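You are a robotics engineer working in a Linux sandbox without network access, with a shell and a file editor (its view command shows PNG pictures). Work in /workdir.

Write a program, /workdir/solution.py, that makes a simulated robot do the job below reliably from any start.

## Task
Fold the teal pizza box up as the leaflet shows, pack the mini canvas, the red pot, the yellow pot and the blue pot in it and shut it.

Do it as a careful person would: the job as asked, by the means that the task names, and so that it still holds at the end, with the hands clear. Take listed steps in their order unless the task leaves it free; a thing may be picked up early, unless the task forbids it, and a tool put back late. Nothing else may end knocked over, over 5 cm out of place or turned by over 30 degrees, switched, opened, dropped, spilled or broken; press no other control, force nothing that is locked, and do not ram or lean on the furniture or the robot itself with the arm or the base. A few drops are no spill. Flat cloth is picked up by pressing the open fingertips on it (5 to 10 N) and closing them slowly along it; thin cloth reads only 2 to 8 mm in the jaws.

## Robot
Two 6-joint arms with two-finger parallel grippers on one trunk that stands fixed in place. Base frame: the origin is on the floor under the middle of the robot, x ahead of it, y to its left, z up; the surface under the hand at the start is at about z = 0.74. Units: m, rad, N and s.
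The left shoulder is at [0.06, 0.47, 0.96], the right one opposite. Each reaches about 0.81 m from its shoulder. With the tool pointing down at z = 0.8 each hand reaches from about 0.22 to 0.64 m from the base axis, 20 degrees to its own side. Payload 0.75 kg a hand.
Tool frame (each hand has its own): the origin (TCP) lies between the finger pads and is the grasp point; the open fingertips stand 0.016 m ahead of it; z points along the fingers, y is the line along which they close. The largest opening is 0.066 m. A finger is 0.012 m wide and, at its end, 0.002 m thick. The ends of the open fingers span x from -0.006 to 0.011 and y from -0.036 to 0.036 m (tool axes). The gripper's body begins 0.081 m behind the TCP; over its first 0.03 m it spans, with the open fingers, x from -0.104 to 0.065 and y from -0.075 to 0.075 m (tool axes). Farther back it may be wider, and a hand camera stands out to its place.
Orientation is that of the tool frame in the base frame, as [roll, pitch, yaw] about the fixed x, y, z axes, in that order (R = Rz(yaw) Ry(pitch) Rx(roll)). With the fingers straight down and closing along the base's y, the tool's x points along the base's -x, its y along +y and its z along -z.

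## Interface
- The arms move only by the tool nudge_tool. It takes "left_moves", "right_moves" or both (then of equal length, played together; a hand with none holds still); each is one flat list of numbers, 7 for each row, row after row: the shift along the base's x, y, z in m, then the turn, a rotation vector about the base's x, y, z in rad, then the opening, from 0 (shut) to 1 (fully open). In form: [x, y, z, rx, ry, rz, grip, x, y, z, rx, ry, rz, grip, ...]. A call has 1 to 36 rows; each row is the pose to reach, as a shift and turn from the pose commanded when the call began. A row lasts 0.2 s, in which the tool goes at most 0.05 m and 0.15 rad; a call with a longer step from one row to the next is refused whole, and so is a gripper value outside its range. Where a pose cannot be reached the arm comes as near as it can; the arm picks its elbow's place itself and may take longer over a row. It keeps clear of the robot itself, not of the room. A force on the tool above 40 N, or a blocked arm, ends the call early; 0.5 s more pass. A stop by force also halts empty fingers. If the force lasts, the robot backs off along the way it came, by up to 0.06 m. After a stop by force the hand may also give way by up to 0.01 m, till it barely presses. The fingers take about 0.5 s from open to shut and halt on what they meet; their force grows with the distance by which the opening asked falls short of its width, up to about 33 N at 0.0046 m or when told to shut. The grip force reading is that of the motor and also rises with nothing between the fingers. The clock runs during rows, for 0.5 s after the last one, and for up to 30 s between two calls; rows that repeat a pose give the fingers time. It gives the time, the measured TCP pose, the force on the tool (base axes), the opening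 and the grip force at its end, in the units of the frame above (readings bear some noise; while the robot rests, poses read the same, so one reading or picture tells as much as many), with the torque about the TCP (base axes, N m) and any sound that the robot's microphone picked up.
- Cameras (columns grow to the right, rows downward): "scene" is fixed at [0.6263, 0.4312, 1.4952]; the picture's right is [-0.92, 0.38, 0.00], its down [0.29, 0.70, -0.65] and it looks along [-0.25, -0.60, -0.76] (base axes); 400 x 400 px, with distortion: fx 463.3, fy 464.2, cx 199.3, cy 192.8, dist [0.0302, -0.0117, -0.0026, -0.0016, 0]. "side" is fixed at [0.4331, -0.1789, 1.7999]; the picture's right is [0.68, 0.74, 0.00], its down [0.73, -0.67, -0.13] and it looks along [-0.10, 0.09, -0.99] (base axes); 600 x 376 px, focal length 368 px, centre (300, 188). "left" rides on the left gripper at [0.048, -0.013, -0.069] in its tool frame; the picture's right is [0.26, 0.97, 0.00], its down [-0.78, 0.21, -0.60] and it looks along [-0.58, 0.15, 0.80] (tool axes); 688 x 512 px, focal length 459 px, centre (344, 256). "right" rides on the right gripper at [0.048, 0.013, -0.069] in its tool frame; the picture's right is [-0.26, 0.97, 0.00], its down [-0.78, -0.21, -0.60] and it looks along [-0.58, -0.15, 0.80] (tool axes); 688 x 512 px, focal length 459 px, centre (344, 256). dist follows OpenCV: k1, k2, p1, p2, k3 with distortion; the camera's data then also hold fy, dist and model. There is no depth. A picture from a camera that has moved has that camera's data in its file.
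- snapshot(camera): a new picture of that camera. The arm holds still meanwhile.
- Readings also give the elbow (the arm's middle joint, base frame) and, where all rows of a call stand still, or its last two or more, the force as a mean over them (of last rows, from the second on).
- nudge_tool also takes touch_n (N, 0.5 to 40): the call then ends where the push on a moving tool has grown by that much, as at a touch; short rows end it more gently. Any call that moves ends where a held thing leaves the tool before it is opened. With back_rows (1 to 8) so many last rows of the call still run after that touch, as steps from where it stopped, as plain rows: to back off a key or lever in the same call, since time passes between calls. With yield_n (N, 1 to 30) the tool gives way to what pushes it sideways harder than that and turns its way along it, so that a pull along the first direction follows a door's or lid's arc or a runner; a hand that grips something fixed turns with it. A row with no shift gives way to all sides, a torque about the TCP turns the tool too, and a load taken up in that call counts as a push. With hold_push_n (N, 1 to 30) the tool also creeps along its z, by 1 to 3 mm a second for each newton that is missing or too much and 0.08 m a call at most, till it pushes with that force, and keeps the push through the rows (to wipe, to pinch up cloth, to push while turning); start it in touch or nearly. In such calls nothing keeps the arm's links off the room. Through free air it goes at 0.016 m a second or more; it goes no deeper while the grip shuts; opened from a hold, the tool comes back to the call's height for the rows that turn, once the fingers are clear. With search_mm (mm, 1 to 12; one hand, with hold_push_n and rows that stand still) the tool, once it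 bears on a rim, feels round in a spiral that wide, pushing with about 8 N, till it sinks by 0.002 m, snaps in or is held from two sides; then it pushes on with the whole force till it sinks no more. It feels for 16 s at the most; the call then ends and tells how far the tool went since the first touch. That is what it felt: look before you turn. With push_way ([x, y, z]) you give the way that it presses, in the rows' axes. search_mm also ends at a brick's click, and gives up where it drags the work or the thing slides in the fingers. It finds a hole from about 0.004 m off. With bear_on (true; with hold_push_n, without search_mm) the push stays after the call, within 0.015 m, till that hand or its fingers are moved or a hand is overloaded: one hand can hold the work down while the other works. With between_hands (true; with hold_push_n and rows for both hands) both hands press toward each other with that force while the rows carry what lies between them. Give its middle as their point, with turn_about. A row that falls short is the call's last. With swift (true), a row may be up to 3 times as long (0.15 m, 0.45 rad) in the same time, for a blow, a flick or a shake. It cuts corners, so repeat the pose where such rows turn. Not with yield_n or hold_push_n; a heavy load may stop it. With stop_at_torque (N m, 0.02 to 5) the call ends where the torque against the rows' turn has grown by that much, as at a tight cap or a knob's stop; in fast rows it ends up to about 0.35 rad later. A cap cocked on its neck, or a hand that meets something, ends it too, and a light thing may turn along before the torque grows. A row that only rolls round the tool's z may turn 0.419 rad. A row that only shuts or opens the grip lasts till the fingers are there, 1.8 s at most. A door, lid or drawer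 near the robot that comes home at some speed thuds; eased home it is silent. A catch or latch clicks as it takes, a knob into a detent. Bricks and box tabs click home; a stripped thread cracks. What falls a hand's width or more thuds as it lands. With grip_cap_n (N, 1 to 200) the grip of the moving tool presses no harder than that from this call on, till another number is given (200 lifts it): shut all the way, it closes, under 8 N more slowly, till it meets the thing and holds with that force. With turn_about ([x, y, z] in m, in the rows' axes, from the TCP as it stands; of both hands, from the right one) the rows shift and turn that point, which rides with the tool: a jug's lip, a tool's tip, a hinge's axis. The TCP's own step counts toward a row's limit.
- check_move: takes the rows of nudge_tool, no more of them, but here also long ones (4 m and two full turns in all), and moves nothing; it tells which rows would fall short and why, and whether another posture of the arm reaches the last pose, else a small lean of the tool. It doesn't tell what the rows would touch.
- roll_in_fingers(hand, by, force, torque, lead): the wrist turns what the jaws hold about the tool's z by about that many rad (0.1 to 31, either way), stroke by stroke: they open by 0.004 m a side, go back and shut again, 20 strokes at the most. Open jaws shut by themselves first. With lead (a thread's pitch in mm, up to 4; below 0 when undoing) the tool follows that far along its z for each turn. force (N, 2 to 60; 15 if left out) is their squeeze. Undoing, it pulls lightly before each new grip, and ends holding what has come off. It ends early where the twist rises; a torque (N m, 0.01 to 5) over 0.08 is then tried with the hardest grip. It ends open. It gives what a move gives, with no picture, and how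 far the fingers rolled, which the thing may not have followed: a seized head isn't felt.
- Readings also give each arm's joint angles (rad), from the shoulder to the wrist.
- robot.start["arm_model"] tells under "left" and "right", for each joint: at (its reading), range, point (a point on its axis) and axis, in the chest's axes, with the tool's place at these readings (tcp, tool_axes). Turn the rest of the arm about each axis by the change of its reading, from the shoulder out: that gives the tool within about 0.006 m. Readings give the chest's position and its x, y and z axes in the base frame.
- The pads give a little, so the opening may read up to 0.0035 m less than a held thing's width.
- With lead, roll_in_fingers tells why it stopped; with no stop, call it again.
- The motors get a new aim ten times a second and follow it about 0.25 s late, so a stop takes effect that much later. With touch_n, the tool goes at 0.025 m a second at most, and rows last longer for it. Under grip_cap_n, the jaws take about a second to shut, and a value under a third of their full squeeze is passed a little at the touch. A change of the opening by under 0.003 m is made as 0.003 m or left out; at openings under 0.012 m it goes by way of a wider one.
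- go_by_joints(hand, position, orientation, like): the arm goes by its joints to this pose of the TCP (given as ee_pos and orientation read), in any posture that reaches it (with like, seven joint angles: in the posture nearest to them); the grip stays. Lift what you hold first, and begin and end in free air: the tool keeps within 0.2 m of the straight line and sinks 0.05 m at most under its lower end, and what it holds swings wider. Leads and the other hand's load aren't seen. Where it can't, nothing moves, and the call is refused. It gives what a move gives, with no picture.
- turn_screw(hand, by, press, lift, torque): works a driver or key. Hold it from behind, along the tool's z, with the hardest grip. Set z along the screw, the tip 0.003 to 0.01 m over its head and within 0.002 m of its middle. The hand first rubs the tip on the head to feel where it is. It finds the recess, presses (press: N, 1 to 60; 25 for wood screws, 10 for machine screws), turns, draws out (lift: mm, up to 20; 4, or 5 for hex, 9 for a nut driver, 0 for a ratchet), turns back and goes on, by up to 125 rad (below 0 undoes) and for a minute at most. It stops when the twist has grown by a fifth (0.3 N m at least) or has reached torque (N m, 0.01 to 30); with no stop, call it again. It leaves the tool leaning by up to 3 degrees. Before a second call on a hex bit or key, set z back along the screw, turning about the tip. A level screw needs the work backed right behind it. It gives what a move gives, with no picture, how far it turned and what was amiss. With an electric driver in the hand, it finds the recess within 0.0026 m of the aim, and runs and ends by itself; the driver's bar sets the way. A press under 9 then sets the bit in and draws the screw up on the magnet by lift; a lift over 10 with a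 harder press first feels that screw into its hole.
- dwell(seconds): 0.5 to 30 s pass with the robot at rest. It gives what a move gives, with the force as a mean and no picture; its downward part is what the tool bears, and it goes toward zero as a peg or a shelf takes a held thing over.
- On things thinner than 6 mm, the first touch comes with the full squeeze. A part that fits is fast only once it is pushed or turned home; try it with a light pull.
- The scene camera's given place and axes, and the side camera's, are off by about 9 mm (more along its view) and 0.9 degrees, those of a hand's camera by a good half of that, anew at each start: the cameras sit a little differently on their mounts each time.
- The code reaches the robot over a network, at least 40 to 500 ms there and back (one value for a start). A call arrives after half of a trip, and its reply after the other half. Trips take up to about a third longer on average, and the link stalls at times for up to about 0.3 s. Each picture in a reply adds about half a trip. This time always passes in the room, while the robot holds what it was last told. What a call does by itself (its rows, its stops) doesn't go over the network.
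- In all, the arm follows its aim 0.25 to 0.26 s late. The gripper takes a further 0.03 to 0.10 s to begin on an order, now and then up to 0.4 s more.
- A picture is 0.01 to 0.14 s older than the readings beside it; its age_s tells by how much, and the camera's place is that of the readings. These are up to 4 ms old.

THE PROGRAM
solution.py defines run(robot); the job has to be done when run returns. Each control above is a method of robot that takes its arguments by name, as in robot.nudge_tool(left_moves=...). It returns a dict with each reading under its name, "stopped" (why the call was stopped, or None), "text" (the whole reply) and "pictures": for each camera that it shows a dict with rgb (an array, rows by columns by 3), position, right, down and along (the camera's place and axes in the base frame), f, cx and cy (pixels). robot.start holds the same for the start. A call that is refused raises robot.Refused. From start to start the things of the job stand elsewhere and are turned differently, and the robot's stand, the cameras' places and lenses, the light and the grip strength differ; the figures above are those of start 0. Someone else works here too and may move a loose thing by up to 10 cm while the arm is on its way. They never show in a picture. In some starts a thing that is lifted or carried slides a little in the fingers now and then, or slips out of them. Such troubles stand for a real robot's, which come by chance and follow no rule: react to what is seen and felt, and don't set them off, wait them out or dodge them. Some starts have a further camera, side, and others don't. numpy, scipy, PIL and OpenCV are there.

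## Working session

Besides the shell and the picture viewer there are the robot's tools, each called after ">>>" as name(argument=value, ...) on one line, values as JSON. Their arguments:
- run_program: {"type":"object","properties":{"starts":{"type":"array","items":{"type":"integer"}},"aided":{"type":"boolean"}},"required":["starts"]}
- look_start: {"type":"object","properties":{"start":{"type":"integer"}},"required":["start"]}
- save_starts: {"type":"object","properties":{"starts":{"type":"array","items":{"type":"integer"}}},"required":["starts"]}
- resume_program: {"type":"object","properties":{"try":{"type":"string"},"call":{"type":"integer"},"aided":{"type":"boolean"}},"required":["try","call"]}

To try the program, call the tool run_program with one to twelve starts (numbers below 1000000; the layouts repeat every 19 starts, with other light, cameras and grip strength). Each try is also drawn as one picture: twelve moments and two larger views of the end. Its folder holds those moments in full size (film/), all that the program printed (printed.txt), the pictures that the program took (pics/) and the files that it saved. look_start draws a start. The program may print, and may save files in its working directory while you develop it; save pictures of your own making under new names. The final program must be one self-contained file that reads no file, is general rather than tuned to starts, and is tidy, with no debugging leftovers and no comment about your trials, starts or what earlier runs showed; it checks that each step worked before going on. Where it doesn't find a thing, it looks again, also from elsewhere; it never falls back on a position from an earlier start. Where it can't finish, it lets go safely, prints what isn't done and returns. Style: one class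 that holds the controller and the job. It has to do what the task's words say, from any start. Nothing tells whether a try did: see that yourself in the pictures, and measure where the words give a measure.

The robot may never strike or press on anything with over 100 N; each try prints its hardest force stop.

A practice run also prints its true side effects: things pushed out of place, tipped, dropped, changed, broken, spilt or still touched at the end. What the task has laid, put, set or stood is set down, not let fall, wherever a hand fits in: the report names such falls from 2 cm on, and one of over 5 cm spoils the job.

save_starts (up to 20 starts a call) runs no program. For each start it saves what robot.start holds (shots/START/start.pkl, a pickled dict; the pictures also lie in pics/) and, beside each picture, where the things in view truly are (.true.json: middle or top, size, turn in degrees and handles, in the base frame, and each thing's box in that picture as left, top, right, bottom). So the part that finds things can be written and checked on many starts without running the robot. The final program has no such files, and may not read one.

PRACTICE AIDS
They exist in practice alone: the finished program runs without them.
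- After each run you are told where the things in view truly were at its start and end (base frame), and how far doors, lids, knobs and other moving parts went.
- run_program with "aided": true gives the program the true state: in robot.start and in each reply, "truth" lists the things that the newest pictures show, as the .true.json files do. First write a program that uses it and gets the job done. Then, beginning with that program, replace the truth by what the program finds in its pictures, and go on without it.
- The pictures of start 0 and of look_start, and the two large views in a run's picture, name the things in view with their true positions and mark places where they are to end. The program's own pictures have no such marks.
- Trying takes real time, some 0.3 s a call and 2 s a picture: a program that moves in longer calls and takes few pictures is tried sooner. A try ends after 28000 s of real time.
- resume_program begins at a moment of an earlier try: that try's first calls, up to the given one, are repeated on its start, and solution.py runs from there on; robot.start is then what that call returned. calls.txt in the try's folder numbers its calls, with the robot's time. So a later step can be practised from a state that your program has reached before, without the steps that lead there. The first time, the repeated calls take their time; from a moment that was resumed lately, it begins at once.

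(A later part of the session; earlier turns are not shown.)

View /workdir/v/a.png

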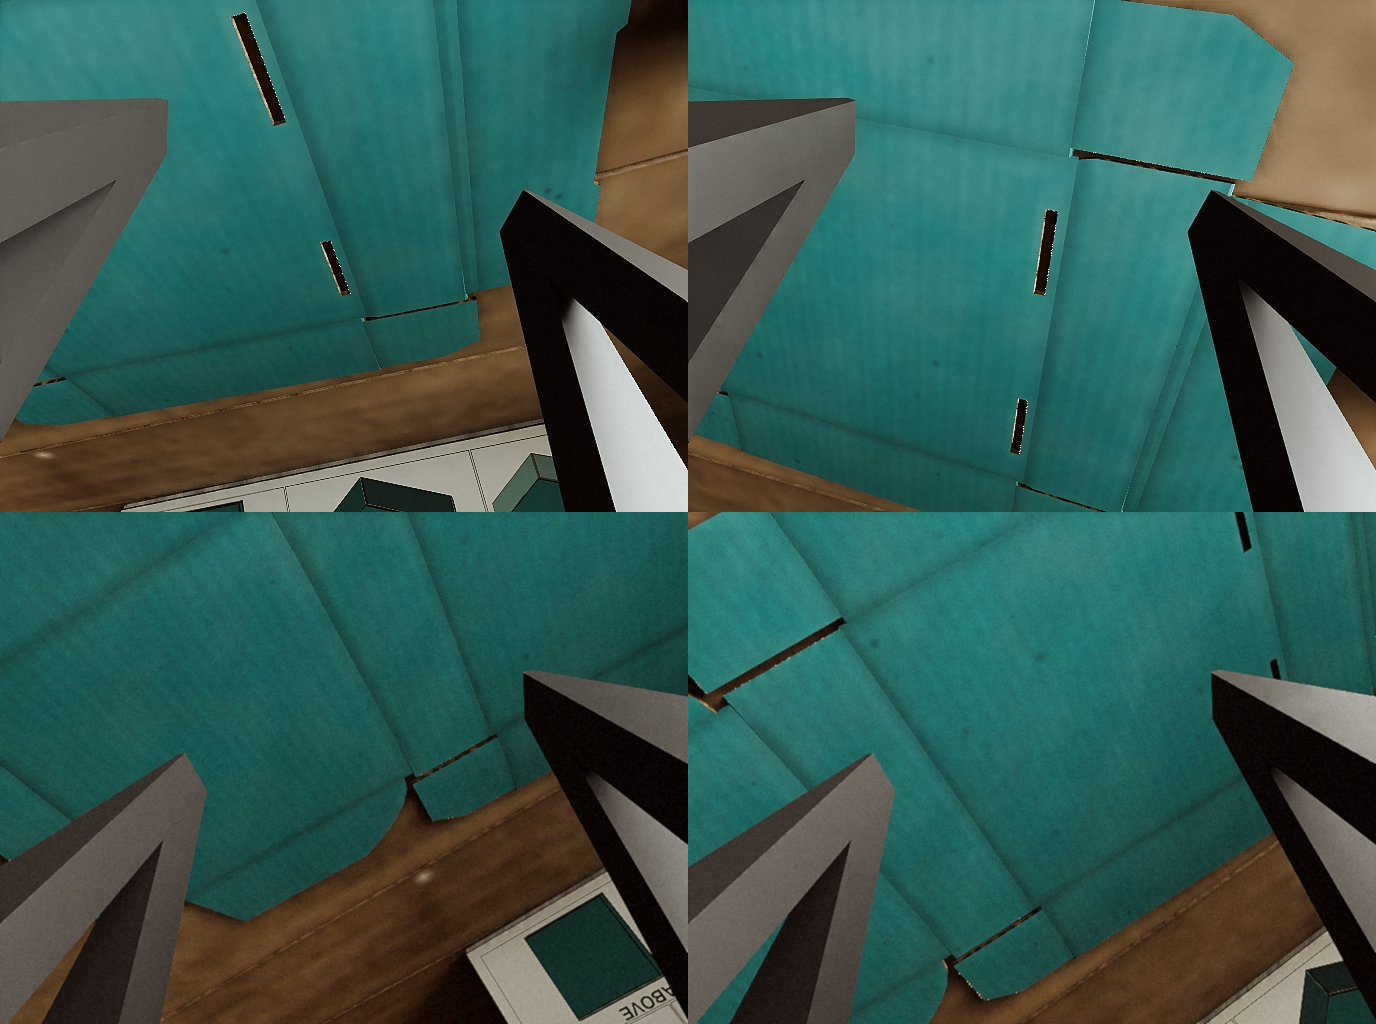

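```bash
cd /workdir; ls; wc -l dev*.py ut.py
```

```text
__pycache__
cal17.py
chk.py
dev0.py
dev1.py
dev2.py
dev3.py
dev4.py
dev5.py
dev6.py
err.py
fing.py
flatfit.py
fric.py
mos.py
pics
reach.py
runs
shots
solution.py
start0
sv.py
top.py
ut.py
v
   58 dev0.py
   96 dev1.py
   69 dev2.py
   60 dev3.py
   47 dev4.py
   46 dev5.py
   74 dev6.py
   38 ut.py
  488 total
```

```bash
cd /workdir; cat dev0.py dev1.py dev2.py dev3.py
```

```text
import numpy as np, pickle
from scipy.spatial.transform import Rotation as Rot
SG={'left':-1,'right':1}
L1,A1,L2,L3=0.3058,0.1956,0.3001,0.1998
def Rz(a): c,s=np.cos(a),np.sin(a); return np.array([[c,-s,0],[s,c,0],[0,0,1.]])
def Ry(a): c,s=np.cos(a),np.sin(a); return np.array([[c,0,s],[0,1,0],[-s,0,c]])
def Rx(a): c,s=np.cos(a),np.sin(a); return np.array([[1,0,0],[0,c,-s],[0,s,c]])
def rv(R): return Rot.from_matrix(R).as_rotvec()
def Rv(v): return Rot.from_rotvec(v).as_matrix()
def sh(h): return np.array([0.06,-0.47*SG[h],0.96])
def fk(h,q):
    s=SG[h]; B=Rz(s*q[0]); F=B@Ry(q[1]+q[2]); R=F@Rz(s*q[3])@Ry(q[4])@Rz(s*q[5])
    return sh(h)+L1*(B@Ry(q[1]+A1))[:,2]+L2*F[:,2]+L3*R[:,2],R
LO=np.array([-3.054,-1.815,0.035,-3.054,-1.83,-3.054]);HI=np.array([3.054,1.2217,3.106,3.054,2.199,3.054])
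def ik(h,p,R):
    s=SG[h]; w=p-L3*R[:,2]-sh(h); a=np.arctan2(w[1],w[0]); r=np.hypot(w[0],w[1]); d=np.hypot(r,w[2])
    c=(d*d-L1*L1-L2*L2)/(2*L1*L2)
    if c>1: return None
    e=np.arccos(c); u=np.arctan2(r,w[2])-np.arctan2(L2*np.sin(e),L1+L2*np.cos(e))
    M=(Rz(a)@Ry(u+e)).T@R
    q=np.array([s*a,u-A1,e+A1,s*np.arctan2(M[1,2],M[0,2]),np.arccos(M[2,2]),s*np.arctan2(M[2,1],-M[2,0])])
    return q
def ok(h,p,R,m=0.1):
    q=ik(h,p,R); return q is not None and (q>LO+m).all() and (q<HI-m).all() and q[2]>0.45 and q[4]>0.25
def q6(r,h): return np.delete(np.array(r[h+'_joint angles']),2)
def pose(r,h): return np.array(r[h+'_ee_pos']),Rot.from_euler('xyz',r[h+'_orientation']).as_matrix()
DOWN=np.diag([-1.,1,-1])
def ori(yaw,tilt=0,tdir=0):
    "camera looks toward heading yaw; fingers point tilt from the vertical toward heading tdir"
    return Rv(tilt*np.array([np.sin(tdir),-np.cos(tdir),0]))@Rz(yaw)@DOWN
class Dev:
    def __init__(s,robot):
        s.robot=robot; s.r=robot.start; s.log=[]
        s.cmd={h:list(pose(s.r,h))+[min(1,s.r[h+'_opening']/0.0659)] for h in SG}
    def go(s,h,p=None,R=None,g=None,v=0.03,w=0.12,hold=0,**kw):
        p0,R0,g0=s.cmd[h]; p=p0 if p is None else np.array(p,float); R=R0 if R is None else R; g=g0 if g is None else g
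        d=p-p0; r=rv(R@R0.T); n=int(max(np.linalg.norm(d)/v,np.linalg.norm(r)/w))+1
        assert n+hold<=36
        rows=[]
        for i in list(range(1,n+1))+[n]*hold: rows+=list(d*i/n)+list(r*i/n)+[g]
        s.r=s.robot.nudge_tool(**{h+'_moves':[float(x) for x in rows]},**kw)
        s.cmd[h]=[p,R,g]; s.log.append(('go',h,p,R,g,s.r))
        if s.r['stopped'] or 'out of reach' in s.r['text']: print('!!',s.r['stopped'],[l for l in s.r['text'].split('\n') if 'reach' in l])
        return s.r
    def snap(s,c):
        r=s.robot.snapshot(camera=c); s.log.append(('snap',c,r)); return r
    def dump(s): pickle.dump((s.robot.start,s.log),open('log.pkl','wb'))
def jac(h,q):
    s=SG[h]; B=Rz(s*q[0]); F=B@Ry(q[1]+q[2]); G=F@Rz(s*q[3]); R=G@Ry(q[4])@Rz(s*q[5])
    e=L1*(B@Ry(q[1]+A1))[:,2]; w=e+L2*F[:,2]; t=w+L3*R[:,2]
    ax=[s*B[:,2],B[:,1],B[:,1],s*F[:,2],G[:,1],s*R[:,2]]; o=[0*e,0*e,e,w,w,w]
    return np.array([np.r_[np.cross(a,t-b),a] for a,b in zip(ax,o)]).T
def grav(h,q):
    s=SG[h]; B=Rz(s*q[0]); F=B@Ry(q[1]+q[2]); G=F@Rz(s*q[3]); R=G@Ry(q[4])@Rz(s*q[5])
    e=L1*(B@Ry(q[1]+A1))[:,2]; w=e+L2*F[:,2]; t=w+0.08*R[:,2]
    T=lambda ax,o,ms: sum(m*np.cross(p-o,[0,0,-9.8])@ax for m,p in ms)
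    ms=[(0.8,e*.7),(0.7,(e+w)/2),(0.8,t)]
    return np.array([0,T(B[:,1],0,ms),T(B[:,1],e,ms[1:]),T(s*F[:,2],w,ms[2:]),T(G[:,1],w,ms[2:]),0])
from dev0 import *
import ut,time
def hom(p,R): T=np.eye(4); T[:3,:3]=R; T[:3,3]=p; return T
KP=np.array([43,265,227,10,37,10.])
class D1:
    def __init__(s,robot,state=None):
        s.robot=robot; s.r=robot.start; s.log=[]; s.cal=pickle.load(open('/workdir/v/c17.pkl','rb'))
        s.cmd={};s.goal={};s.dir={};s.grip={h:1.0 for h in SG}; s.bias={h:np.zeros(6) for h in SG}; s.tr={}; s.n=0
        s.states={}; s.force={h:np.zeros(3) for h in SG}
        if state:
            import glob; s.__dict__.update(pickle.load(open(glob.glob(f'/workdir/runs/{state[0]:03d}*/states.pkl')[0],'rb'))[state[1]]); s.n=state[1]
        s.upd(s.r)
    def keep(s,name):
        pickle.dump({k:getattr(s,k) for k in('cmd','goal','dir','grip','bias','tr','force')},open(name+'.pkl','wb')); print('KEEP',name,'calls',s.n)
    def upd(s,r):
        if 'left_ee_pos' in r: s.r=r
        for t in r.get('truth',[]): s.tr[t['name'].replace('teal pizza box ','')]=t
        s.seen=[t['name'].replace('teal pizza box ','') for t in r.get('truth',[])]
    def store(s):
        import copy; s.states[s.n]=copy.deepcopy({k:getattr(s,k) for k in('cmd','goal','dir','grip','bias','tr','force')}); pickle.dump(s.states,open('states.pkl','wb'))
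    def call(s,f,**kw):
        r=getattr(s.robot,f)(**kw); s.n+=1; s.upd(r)
        if r.get('stopped') or 'out of reach' in r['text'] or 'sound' in r['text'] or 'heard' in r['text']: print('!!',r['stopped'],[l for l in r['text'].split('\n') if 'reach' in l or 'sound' in l or 'heard' in l])
        return r
    def tip(s,h,q=None):
        x=s.cal[h]; p,R=fk(h,(q6(s.r,h) if q is None else q)+x[:6]); return p+R@x[6:9]+x[9:12],R@Rv(x[12:15])
    def joints(s,h,p,R):
        x=s.cal[h]; R=R@Rv(-x[12:15]); q=ik(h,p-R@x[6:9]-x[9:12],R)
        assert q is not None,('unreachable',h,p)
        q=q-x[:6]; assert (q>LO).all() and (q<HI).all(),('limit',h,p,q)
        return q
    def band(s,h,q):
        g=grav(h,q)
        return np.array([0,3.9+2.3*g[1],2.9*g[2],14*g[3],17*g[4]+.5,0])/1000,np.array([5,3.5+1.1*abs(g[1]),7.5,2.5,2.3,4.6])/1000
    def jump(s,h,p,R):
        q=s.joints(h,np.array(p),R); c,b=s.band(h,q); P,Q=fk(h,q-c)
        s.call('go_by_joints',hand=h,position=[float(x) for x in P],orientation=[float(x) for x in Rot.from_matrix(Q).as_euler('xyz')],like=[float(x) for x in np.insert(q,2,0)])
        s.cmd[h]=(P,Q); s.goal[h]=(np.array(p),R); s.dir[h]=np.zeros(6); s.bias[h]*=0; s.force[h]=np.zeros(3)
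    def send(s,cm,**kw):
        import re
        n=max(len(v) for v in cm.values()); k=0; again=0
        cm={h:v+[v[-1]]*(n-len(v)) for h,v in cm.items()}
        while k<n:
            a={}
            m=max(int(max(np.linalg.norm(v[k][0]-s.cmd[h][0])/0.02,np.linalg.norm(rv(v[k][1]@s.cmd[h][1].T))/0.14)*(np.linalg.norm(v[k][0]-s.cmd[h][0])>0.045 or np.linalg.norm(rv(v[k][1]@s.cmd[h][1].T))>0.145)) for h,v in cm.items())
            for h,v in cm.items():
                P,Q=s.cmd[h]; v[k:k]=[(P+(v[k][0]-P)*i/(m+1),Rv(rv(v[k][1]@Q.T)*i/(m+1))@Q,v[k][2]) for i in range(1,m+1)]
            n+=m
            for h,v in cm.items():
                v=v[k:k+36]; P,Q=s.cmd[h]
                a[h+'_moves']=[float(x) for p,R,g in v for x in(*(p-P),*rv(R@Q.T),g)]
                s.cmd[h]=v[-1][:2]; s.grip[h]=v[-1][2]
            r=s.call('nudge_tool',**a,**kw)
            if r['stopped']:
                for h in cm: s.cmd[h]=fk(h,q6(r,h)-s.band(h,q6(r,h))[0])
                if 'held thing' in r['stopped'] and again<8: again+=1; k+=int(re.search(r'row (\d+)',r['stopped']).group(1))-1; continue
                return
            k+=36
    def push(s,h,q,F): return jac(h,q)[:len(F)].T@F/KP
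    def path(s,v=0.025,w=0.1,hold=0,kw={},**ways):
        "ways: hand -> list of (p,R,grip,force); equal lengths are played together"
        ways={h:(x if isinstance(x,list) else [x]) for h,x in ways.items()}; cm={h:[] for h in ways}
        for k in range(len(next(iter(ways.values())))):
            seg={}
            for h,x in ways.items():
                p,R,g,F=(list(x[k])+[None]*3)[:4]; p0,R0=s.goal[h]; g0=cm[h][-1][2] if cm[h] else s.grip[h]
                seg[h]=(p0,R0,g0,p0 if p is None else np.array(p,float),R0 if R is None else R,g0 if g is None else g,np.r_[s.force[h],0,0,0][:6],np.zeros(6) if F is None else np.r_[F,0,0,0][:6])
            n=max(int(max(np.linalg.norm(a[3]-a[0])/v,np.linalg.norm(rv(a[4]@a[1].T))/w,abs(a[5]-a[2])/.35,np.linalg.norm(a[7]-a[6])/3)-1e-6)+1 for a in seg.values())
            for h,(p0,R0,g0,p,R,g,F0,F) in seg.items():
                q0=s.joints(h,p0,R0); r=rv(R@R0.T)
                for i in range(1,n+1):
                    q=s.joints(h,p0+(p-p0)*i/n,Rv(r*i/n)@R0); d=np.clip(s.dir[h]+(q-q0)/0.001,-1,1)
                    s.bias[h]=s.bias[h]*np.exp(-abs(q-q0)/0.05)*(d*s.dir[h]>0); s.dir[h]=d; q0=q
                    c,b=s.band(h,q); cm[h].append((*fk(h,q-c+b*d+s.bias[h]+s.push(h,q,F0+(F-F0)*i/n)),g0+(g-g0)*i/n))
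                s.goal[h]=(p,R); s.force[h]=F
        s.send({h:x+[x[-1]]*hold for h,x in cm.items()},**kw)
    def settle(s,*hs,n=2,tol=0.0012):
        for k in range(n):
            cm={}
            for h in hs:
                if np.linalg.norm(s.tip(h)[0]-s.goal[h][0])<tol: continue
                q=s.joints(h,*s.goal[h]); e=q-q6(s.r,h); m=abs(e)>0.0015; same=e*s.dir[h]>0.9*abs(e)
                s.bias[h]=np.where(m,np.where(same,s.bias[h]+e,0),s.bias[h]); s.dir[h]=np.where(m,np.sign(e),s.dir[h])
                c,b=s.band(h,q); cm[h]=[(*fk(h,q-c+b*s.dir[h]+s.bias[h]+s.push(h,q,s.force[h])),s.grip[h])]
            if cm: s.send(cm)
    def box(s):
        t=s.tr['teal pizza box']; return np.array(t['centre'][:2]+[0.74]),Rz(np.radians(t['yaw']))
    def show(s,tag,*hs,parts=()):
        c,B=s.box(); t=s.tr['teal pizza box']; s.store()
        o=f"{s.n:3d} {tag:10s}"
        for h in hs:
            p=s.tip(h)[0]; o+=f" {h[0]} tip{(B.T@(p-c)*1000).round(1)} err{(B.T@(p-s.goal[h][0])*1000).round(1)} o{s.r[h+'_opening']*1000:.0f}"
        print(o,'|',t['centre'],t['yaw'],t['tilt'],{k:(s.tr[k]['now'] if k in s.seen else None) for k in parts})
    def snap(s,c):
        r=s.call('snapshot',camera=c); s.store(); s.log.append((c,dict(s.r,pictures=r['pictures'],truth=r.get('truth')),{h:s.tip(h) for h in SG})); return r
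    def dump(s): pickle.dump(s.log,open('log.pkl','wb'))
from dev1 import *
rad=np.radians; Z=np.array([0,0,1.])
def hd(a): return np.array([np.cos(rad(a)),np.sin(rad(a)),0])
def lean(R,a,toward): return Rv(rad(a)*np.cross(Z,hd(toward)))@R
def tool(look,a=0,toward=0): return lean(Rz(rad(look))@DOWN,a,toward)
SHORT={'right side':'Rs','left side':'Ls','right front ear':'Rfe','left front ear':'Lfe','right back ear':'Rbe','left back ear':'Lbe','front wall':'fw','wall top':'top','inner wall':'iw','back wall':'bw','lid':'lid','right lid wing':'Rw','left lid wing':'Lw','lid flap':'flap'}
class D2(D1):
    def fix(s):
        s.c,s.B=s.box()
    def W(s,p,R=None,o=None,f=None):
        return (s.c+s.B@np.array(p,float)/1000,None if R is None else s.B@R,None if o is None else o/66,None if f is None else (np.reshape(f,(-1,3))@s.B.T).ravel())
    def F(s,p,R,u,o,g=None,f=None):
        "the fingertip lying toward u at p"
        return s.W(np.array(p)-np.sign(R[:,1]@u)*R[:,1]*o/2,R,o if g is None else g,f)
    def loc(s,h):
        c,B=s.box(); return B.T@(s.tip(h)[0]-c)*1000
    def ang(s,k): return s.tr[k]['now']
    def sh(s,tag,*hs,parts=None):
        s.store(); t=s.tr['teal pizza box']; o=f'{s.n} {tag}'
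        for h in hs: o+=f" {h[0]}{s.loc(h).round().astype(int)} e{(s.B.T@(s.tip(h)[0]-s.goal[h][0])*1000).round().astype(int)} o{s.r[h+'_opening']*1000:.0f}/{s.r[h+'_finger_force']:.0f}"
        print(o,f"| {t['centre'][0]*1000:.0f},{t['centre'][1]*1000:.0f},{t['centre'][2]*1000:.0f} {t['yaw']:.0f} t{t['tilt']}",' '.join(f"{v}={s.ang(k):.0f}" for k,v in SHORT.items() if k in s.seen and (abs(s.ang(k))>2 if parts is None else v in parts.split())))
    def hold(s,h,x,y,R,push=20,high=70):
        z=4.5+4.8*abs(R[2,0])
        s.jump(h,*s.W((x,y,high),R)[:2]); s.path(**{h:s.W((x,y,12),R,66)}); s.settle(h,n=1)
        s.path(**{h:[s.W((x,y,z),R,66,-2*Z),s.W((x,y,z-1),R,66,-push*Z)]},v=0.006); s.sh('hold',h); print(s.r[h+'_wrist_force'],s.r[h+'_torque'])
    def lift(s,h,out,hinge,L,along,look,tilt=0,top=45,roll=-8,N=7,k=0.13,steps=3):
        u=hd(out); t=np.cross(Z,u); R=lean(lean(Rz(rad(look))@DOWN,tilt,out+90),roll,out+180)
        P=lambda a,z,f=None: s.F(u*a+t*along+Z*z,R,u,66,None,f)
        z=1.5+4.8*abs(R[2,0]); e=hinge+L
        s.jump(h,*P(e+10,70)[:2]); s.path(**{h:P(e+10,z+5)}); s.settle(h,n=1)
        s.path(**{h:[P(e+8,z-1,-3*Z),P(e+2,z-1,-3*Z-3*u),P(e-1,z-1,-3*Z-N*u)]},v=0.004); s.sh('edge',h)
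        p,Q=s.tip(h); f=s.B.T@(p-s.c+np.sign(Q[:,1]@s.B@u)*Q[:,1]*0.033)*1000; e=f@u; z=f[2]; print('   edge',e-hinge-L,z)
        def A(th,N=N):
            c,n=np.cos(rad(th)),np.sin(rad(th)); T=k*rad(min(th,0.43*th+5.7))/L*1000
            return P(e-L+L*c,z+L*n,-N*(u*c+Z*n)+T*(Z*c-u*n))
        for i in range(steps):
            s.path(**{h:[A(x) for x in np.linspace(top*i/steps,top*(i+1)/steps,4)[1:]]},v=0.008); s.sh(f'lift{top*(i+1)/steps:.0f}',h)
        r=0.57*(top-10)
        s.path(**{h:[A((top+r)/2,4),A(r,1),P(e-L+L*np.cos(rad(r))+9,z+L*np.sin(rad(r)))]}); s.sh('off',h)
    def up(s,h,z=90,o=None):
        p=s.goal[h][0].copy(); p[2]=0.74+z/1000; s.path(**{h:(p,None,None if o is None else o/66)})
    def pinch(s,h,out,hinge,L,along,look,tilt=0,top=42,span=None,inset=8,jump=True):
        u=hd(out); t=np.cross(Z,u); R0=lean(Rz(rad(look))@DOWN,tilt,out+90)
        P=lambda a,z,r,o,g=None: s.F(u*a+t*along+Z*z,lean(R0,r,out+180),-u,o,g)
        a=hinge-inset; o=min(66,L+inset+6); w=L+inset
        if jump: s.jump(h,*P(a,70,-2.2,o)[:2])
        s.path(**{h:P(a,12,-2.2,o)}); s.settle(h)
        s.path(**{h:P(a,-10,-2.2,o)},v=0.006); s.sh('press',h)
        s.path(**{h:P(a+2,-10,-2.2,w,w-7)},kw=dict(grip_cap_n=12),hold=6); s.sh('cap',h)
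        s.path(**{h:[P(a+2,-10,r,w,w-7 if r<10 else w-14) for r in np.linspace(2,top,9)]},w=0.06); s.sh('roll',h)
        s.path(**{h:[P(a+2,-10,r,w,w-14) for r in np.linspace(top,top*.5,4)[1:]]},w=0.06)
        s.path(**{h:P(a+2,2,top*.5,w,w-14)}); s.path(**{h:P(a,8,top*.5,66)},kw=dict(grip_cap_n=200)); s.sh('open',h)
    def over(s,h,out,hinge,L,along,look,t0,t1,tilt=0,roll=0,steps=6):
        u=hd(out); t=np.cross(Z,u); R=lean(lean(Rz(rad(look))@DOWN,tilt,out+90),roll,out+180)
        P=lambda a,z: s.F(u*a+t*along+Z*z,R,u,66)
        d=min(L*np.sin(rad(t0))-4,14)
        def A(th):
            c,n=np.cos(rad(th)),np.sin(rad(th))
            if th<=90: return P(hinge+L*c+1.4*n,1.4+L*n-d)
            return P(hinge+(L-d)*c+1.4*n,1.4+(L-d)*n-1.4*c)
        e=hinge+L*np.cos(rad(t0))
        s.path(**{h:[P(e+9,L*np.sin(rad(t0))+6),P(e+9,1.4+L*np.sin(rad(t0))-d)]}); s.sh('pre',h)
        off=np.zeros(3); prev=t0
        for th in np.linspace(t0,t1,steps+1)[1:]:
            s.path(**{h:[(A(x)[0]+off,A(x)[1]) for x in np.linspace(prev,th,3)[1:]]},v=0.012); prev=th
            off+=0.8*(A(th)[0]-s.tip(h)[0]); off*=min(1,0.03/np.linalg.norm(off)); s.sh(f'th{th:.0f}',h)
        rest=0.57*(t1-10)
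        s.path(**{h:[(A(x)[0]+off*(x-rest)/(t1-rest),) for x in np.linspace(t1,rest,5)[1:]]+[(A(rest)[0]+s.B@u*0.012,)]},v=0.015)
        s.up(h); s.sh('rest',h)
from dev2 import *
class D3(D2):
    def drag(s,h,x,y,yaw):
        s.fix(); R=tool(-90)
        s.hold(h,0,40,R,15)
        c0,B0=s.c,s.B; s.c=np.array([x,y,.74]); s.B=Rz(rad(yaw))
        s.path(**{h:s.W((0,40,3.5),R,66,-15*Z)},v=0.01); s.path(**{h:s.W((0,40,8),R,66)}); s.up(h); s.sh('dragged',h); s.fix()
    def ratchet(s,h,out,hinge,L,along,look,name,high=48,last=46,a0=6,F=20,tilt=0,jump=True,cycles=2,clamp=True,keep=False):
        u=hd(out); t=np.cross(Z,u); R0=lean(tool(look),tilt,out+90); a=hinge-a0; o=min(66,L+a0+7); r0=9; yaw=0
        def P(r,o,g=None,f=F,z=4.5,y=0):
            R=Rz(rad(yaw+y))@lean(R0,r,out+180); Fv=-f*Z; arm=-np.sign(R[:,1]@u)*R[:,1]*o/2000+R[:,2]*0.014
            return s.F(u*a+t*along+Z*z,R,-u,o,g,np.r_[Fv,np.clip((r-r0-1.5)/4,0,1)*np.cross(arm,Fv)])
        T=lambda: (s.B.T@s.r[h+'_torque'])@t
        O=lambda: s.r[h+'_opening']*1000; G=lambda: s.r[h+'_finger_force']
        say=lambda x: print(f"{x}:{s.ang(name):.0f}/o{O():.0f}/g{G():.0f}/z{s.r[h+'_torque'][2]:.1f}",end=' ')
        arc=lambda r1,r2,*a,**k: [P(x,*a,**k) for x in np.linspace(r1,r2,int(abs(r2-r1)/5)+2)[1:]]
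        r=-1.5
        if jump: s.jump(h,*P(r,o,z=70)[:2])
        s.path(**{h:P(r,o,f=0,z=12)}); s.settle(h)
        s.path(**{h:[P(r,o,f=2,z=5),P(r,o)]},v=0.006); s.sh('press',h)
        while T()<0 and r<4: r+=1.5; s.path(**{h:P(r,o)})
        while T()>-0.15 and r>-9: r-=0.7; s.path(**{h:P(r,o)})
        r0=r+0.4; w=L+a0; g=w-8; print(f'r0 {r0:.1f}',end=' ')
        s.path(**{h:[P(r0,o),P(r0,w,g)]},kw=dict(grip_cap_n=11),hold=3); say('grip')
        s.path(**{h:[P(r0+8,w,g),P(r0+3,w,g),P(r0+3,w+5),P(r0,w+5)]},hold=1); say('first'); th=2; done=0
        for k in range(8):
            top=17 if k==0 else high
            w=min(O(),a0+L*np.cos(rad(th))); g=w-9
            s.path(**{h:P(r0,w,g)},hold=3,kw=dict(grip_cap_n=11 if k==0 else 15)); say('\ngrip'); r=r0; z0=s.r[h+'_torque'][2]
            for r1 in np.linspace(r0,top,3 if k==0 else 6)[1:]:
                w=O()
                if w-9<g-3.2: g=w-9
                s.path(**{h:arc(r,r1,w,g)},w=0.08); r=r1; say(f'r{r:.0f}')
                if G()<3: break
                yaw+=np.clip(s.r[h+'_torque'][2],-.5,.5)*4
            ok=G()>3; w=O(); peak=th+r-r0-(0 if ok else 8); rest=max(th,0.57*(peak-12)); rb=min(r,r0+rest-th+3); th=rest
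            s.path(**{h:arc(r,rb,w,g)+[P(rb,x,f=12) for x in np.linspace(w,min(66,w+9),3)[1:]]+arc(rb,r0,min(66,w+9))}); say(f'back(y{yaw:.0f} th{th:.0f})'); yaw=0
            done+=ok and k>0
            if done>=cycles: break
        w=O()
        if clamp:
            r0=-5; w=min(O(),a0+L*np.cos(rad(th))); s.path(**{h:P(1,w,w-9)},hold=2,kw=dict(grip_cap_n=16)); say('\ngrip')
            for k in range(12):
                w=O()
                if w<8: break
                s.path(**{h:[P(1,w-1,max(w-9,0),y=10),P(1,w-3,max(w-12,0),y=-10),P(1,w-4,max(w-12,0))]},w=.14); say('wig')
            a=hinge-1.4; w=3
            s.path(**{h:arc(1,last,w,0,f=6)}); say('top'); s.path(**{h:arc(last,0,w,0,f=4)})
            if keep: return
            w=40
        s.path(**{h:P(0,w,f=0,z=9)}); s.up(h); s.sh('\ndone',h)
    def ear(s,h,sx,sy,look,name,top=145,r=36,z=30,tilt=0):
        c=np.array([86.5*sx,88.3*sy,0]); sg=sx*sy
        def P(a,o,z=z,dx=0,g=None):
            Q=Rz(rad(a*sg)); return s.W(c+Q@np.array([dx*sx,r*sy,z]),Q@tool(look),o)
        s.jump(h,*P(-10,50,100,2)[:2]); s.path(**{h:[P(-10,50,70,2),P(-10,50,z,2)]}); s.settle(h,n=1)
        s.path(**{h:[P(-10,25,z,2),P(-10,0)]},hold=4,kw=dict(grip_cap_n=12))
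        s.path(**{h:[P(a,0) for a in np.linspace(0,top,15)[1:]]},w=.14); s.call('dwell',seconds=7); s.sh('ear',h)
        rest=0.6*top
        s.path(**{h:[P(a,0) for a in np.linspace(top,rest,8)[1:]]},w=.14); s.path(**{h:P(rest,30)},hold=1); s.up(h,100); s.sh('ear',h)
```

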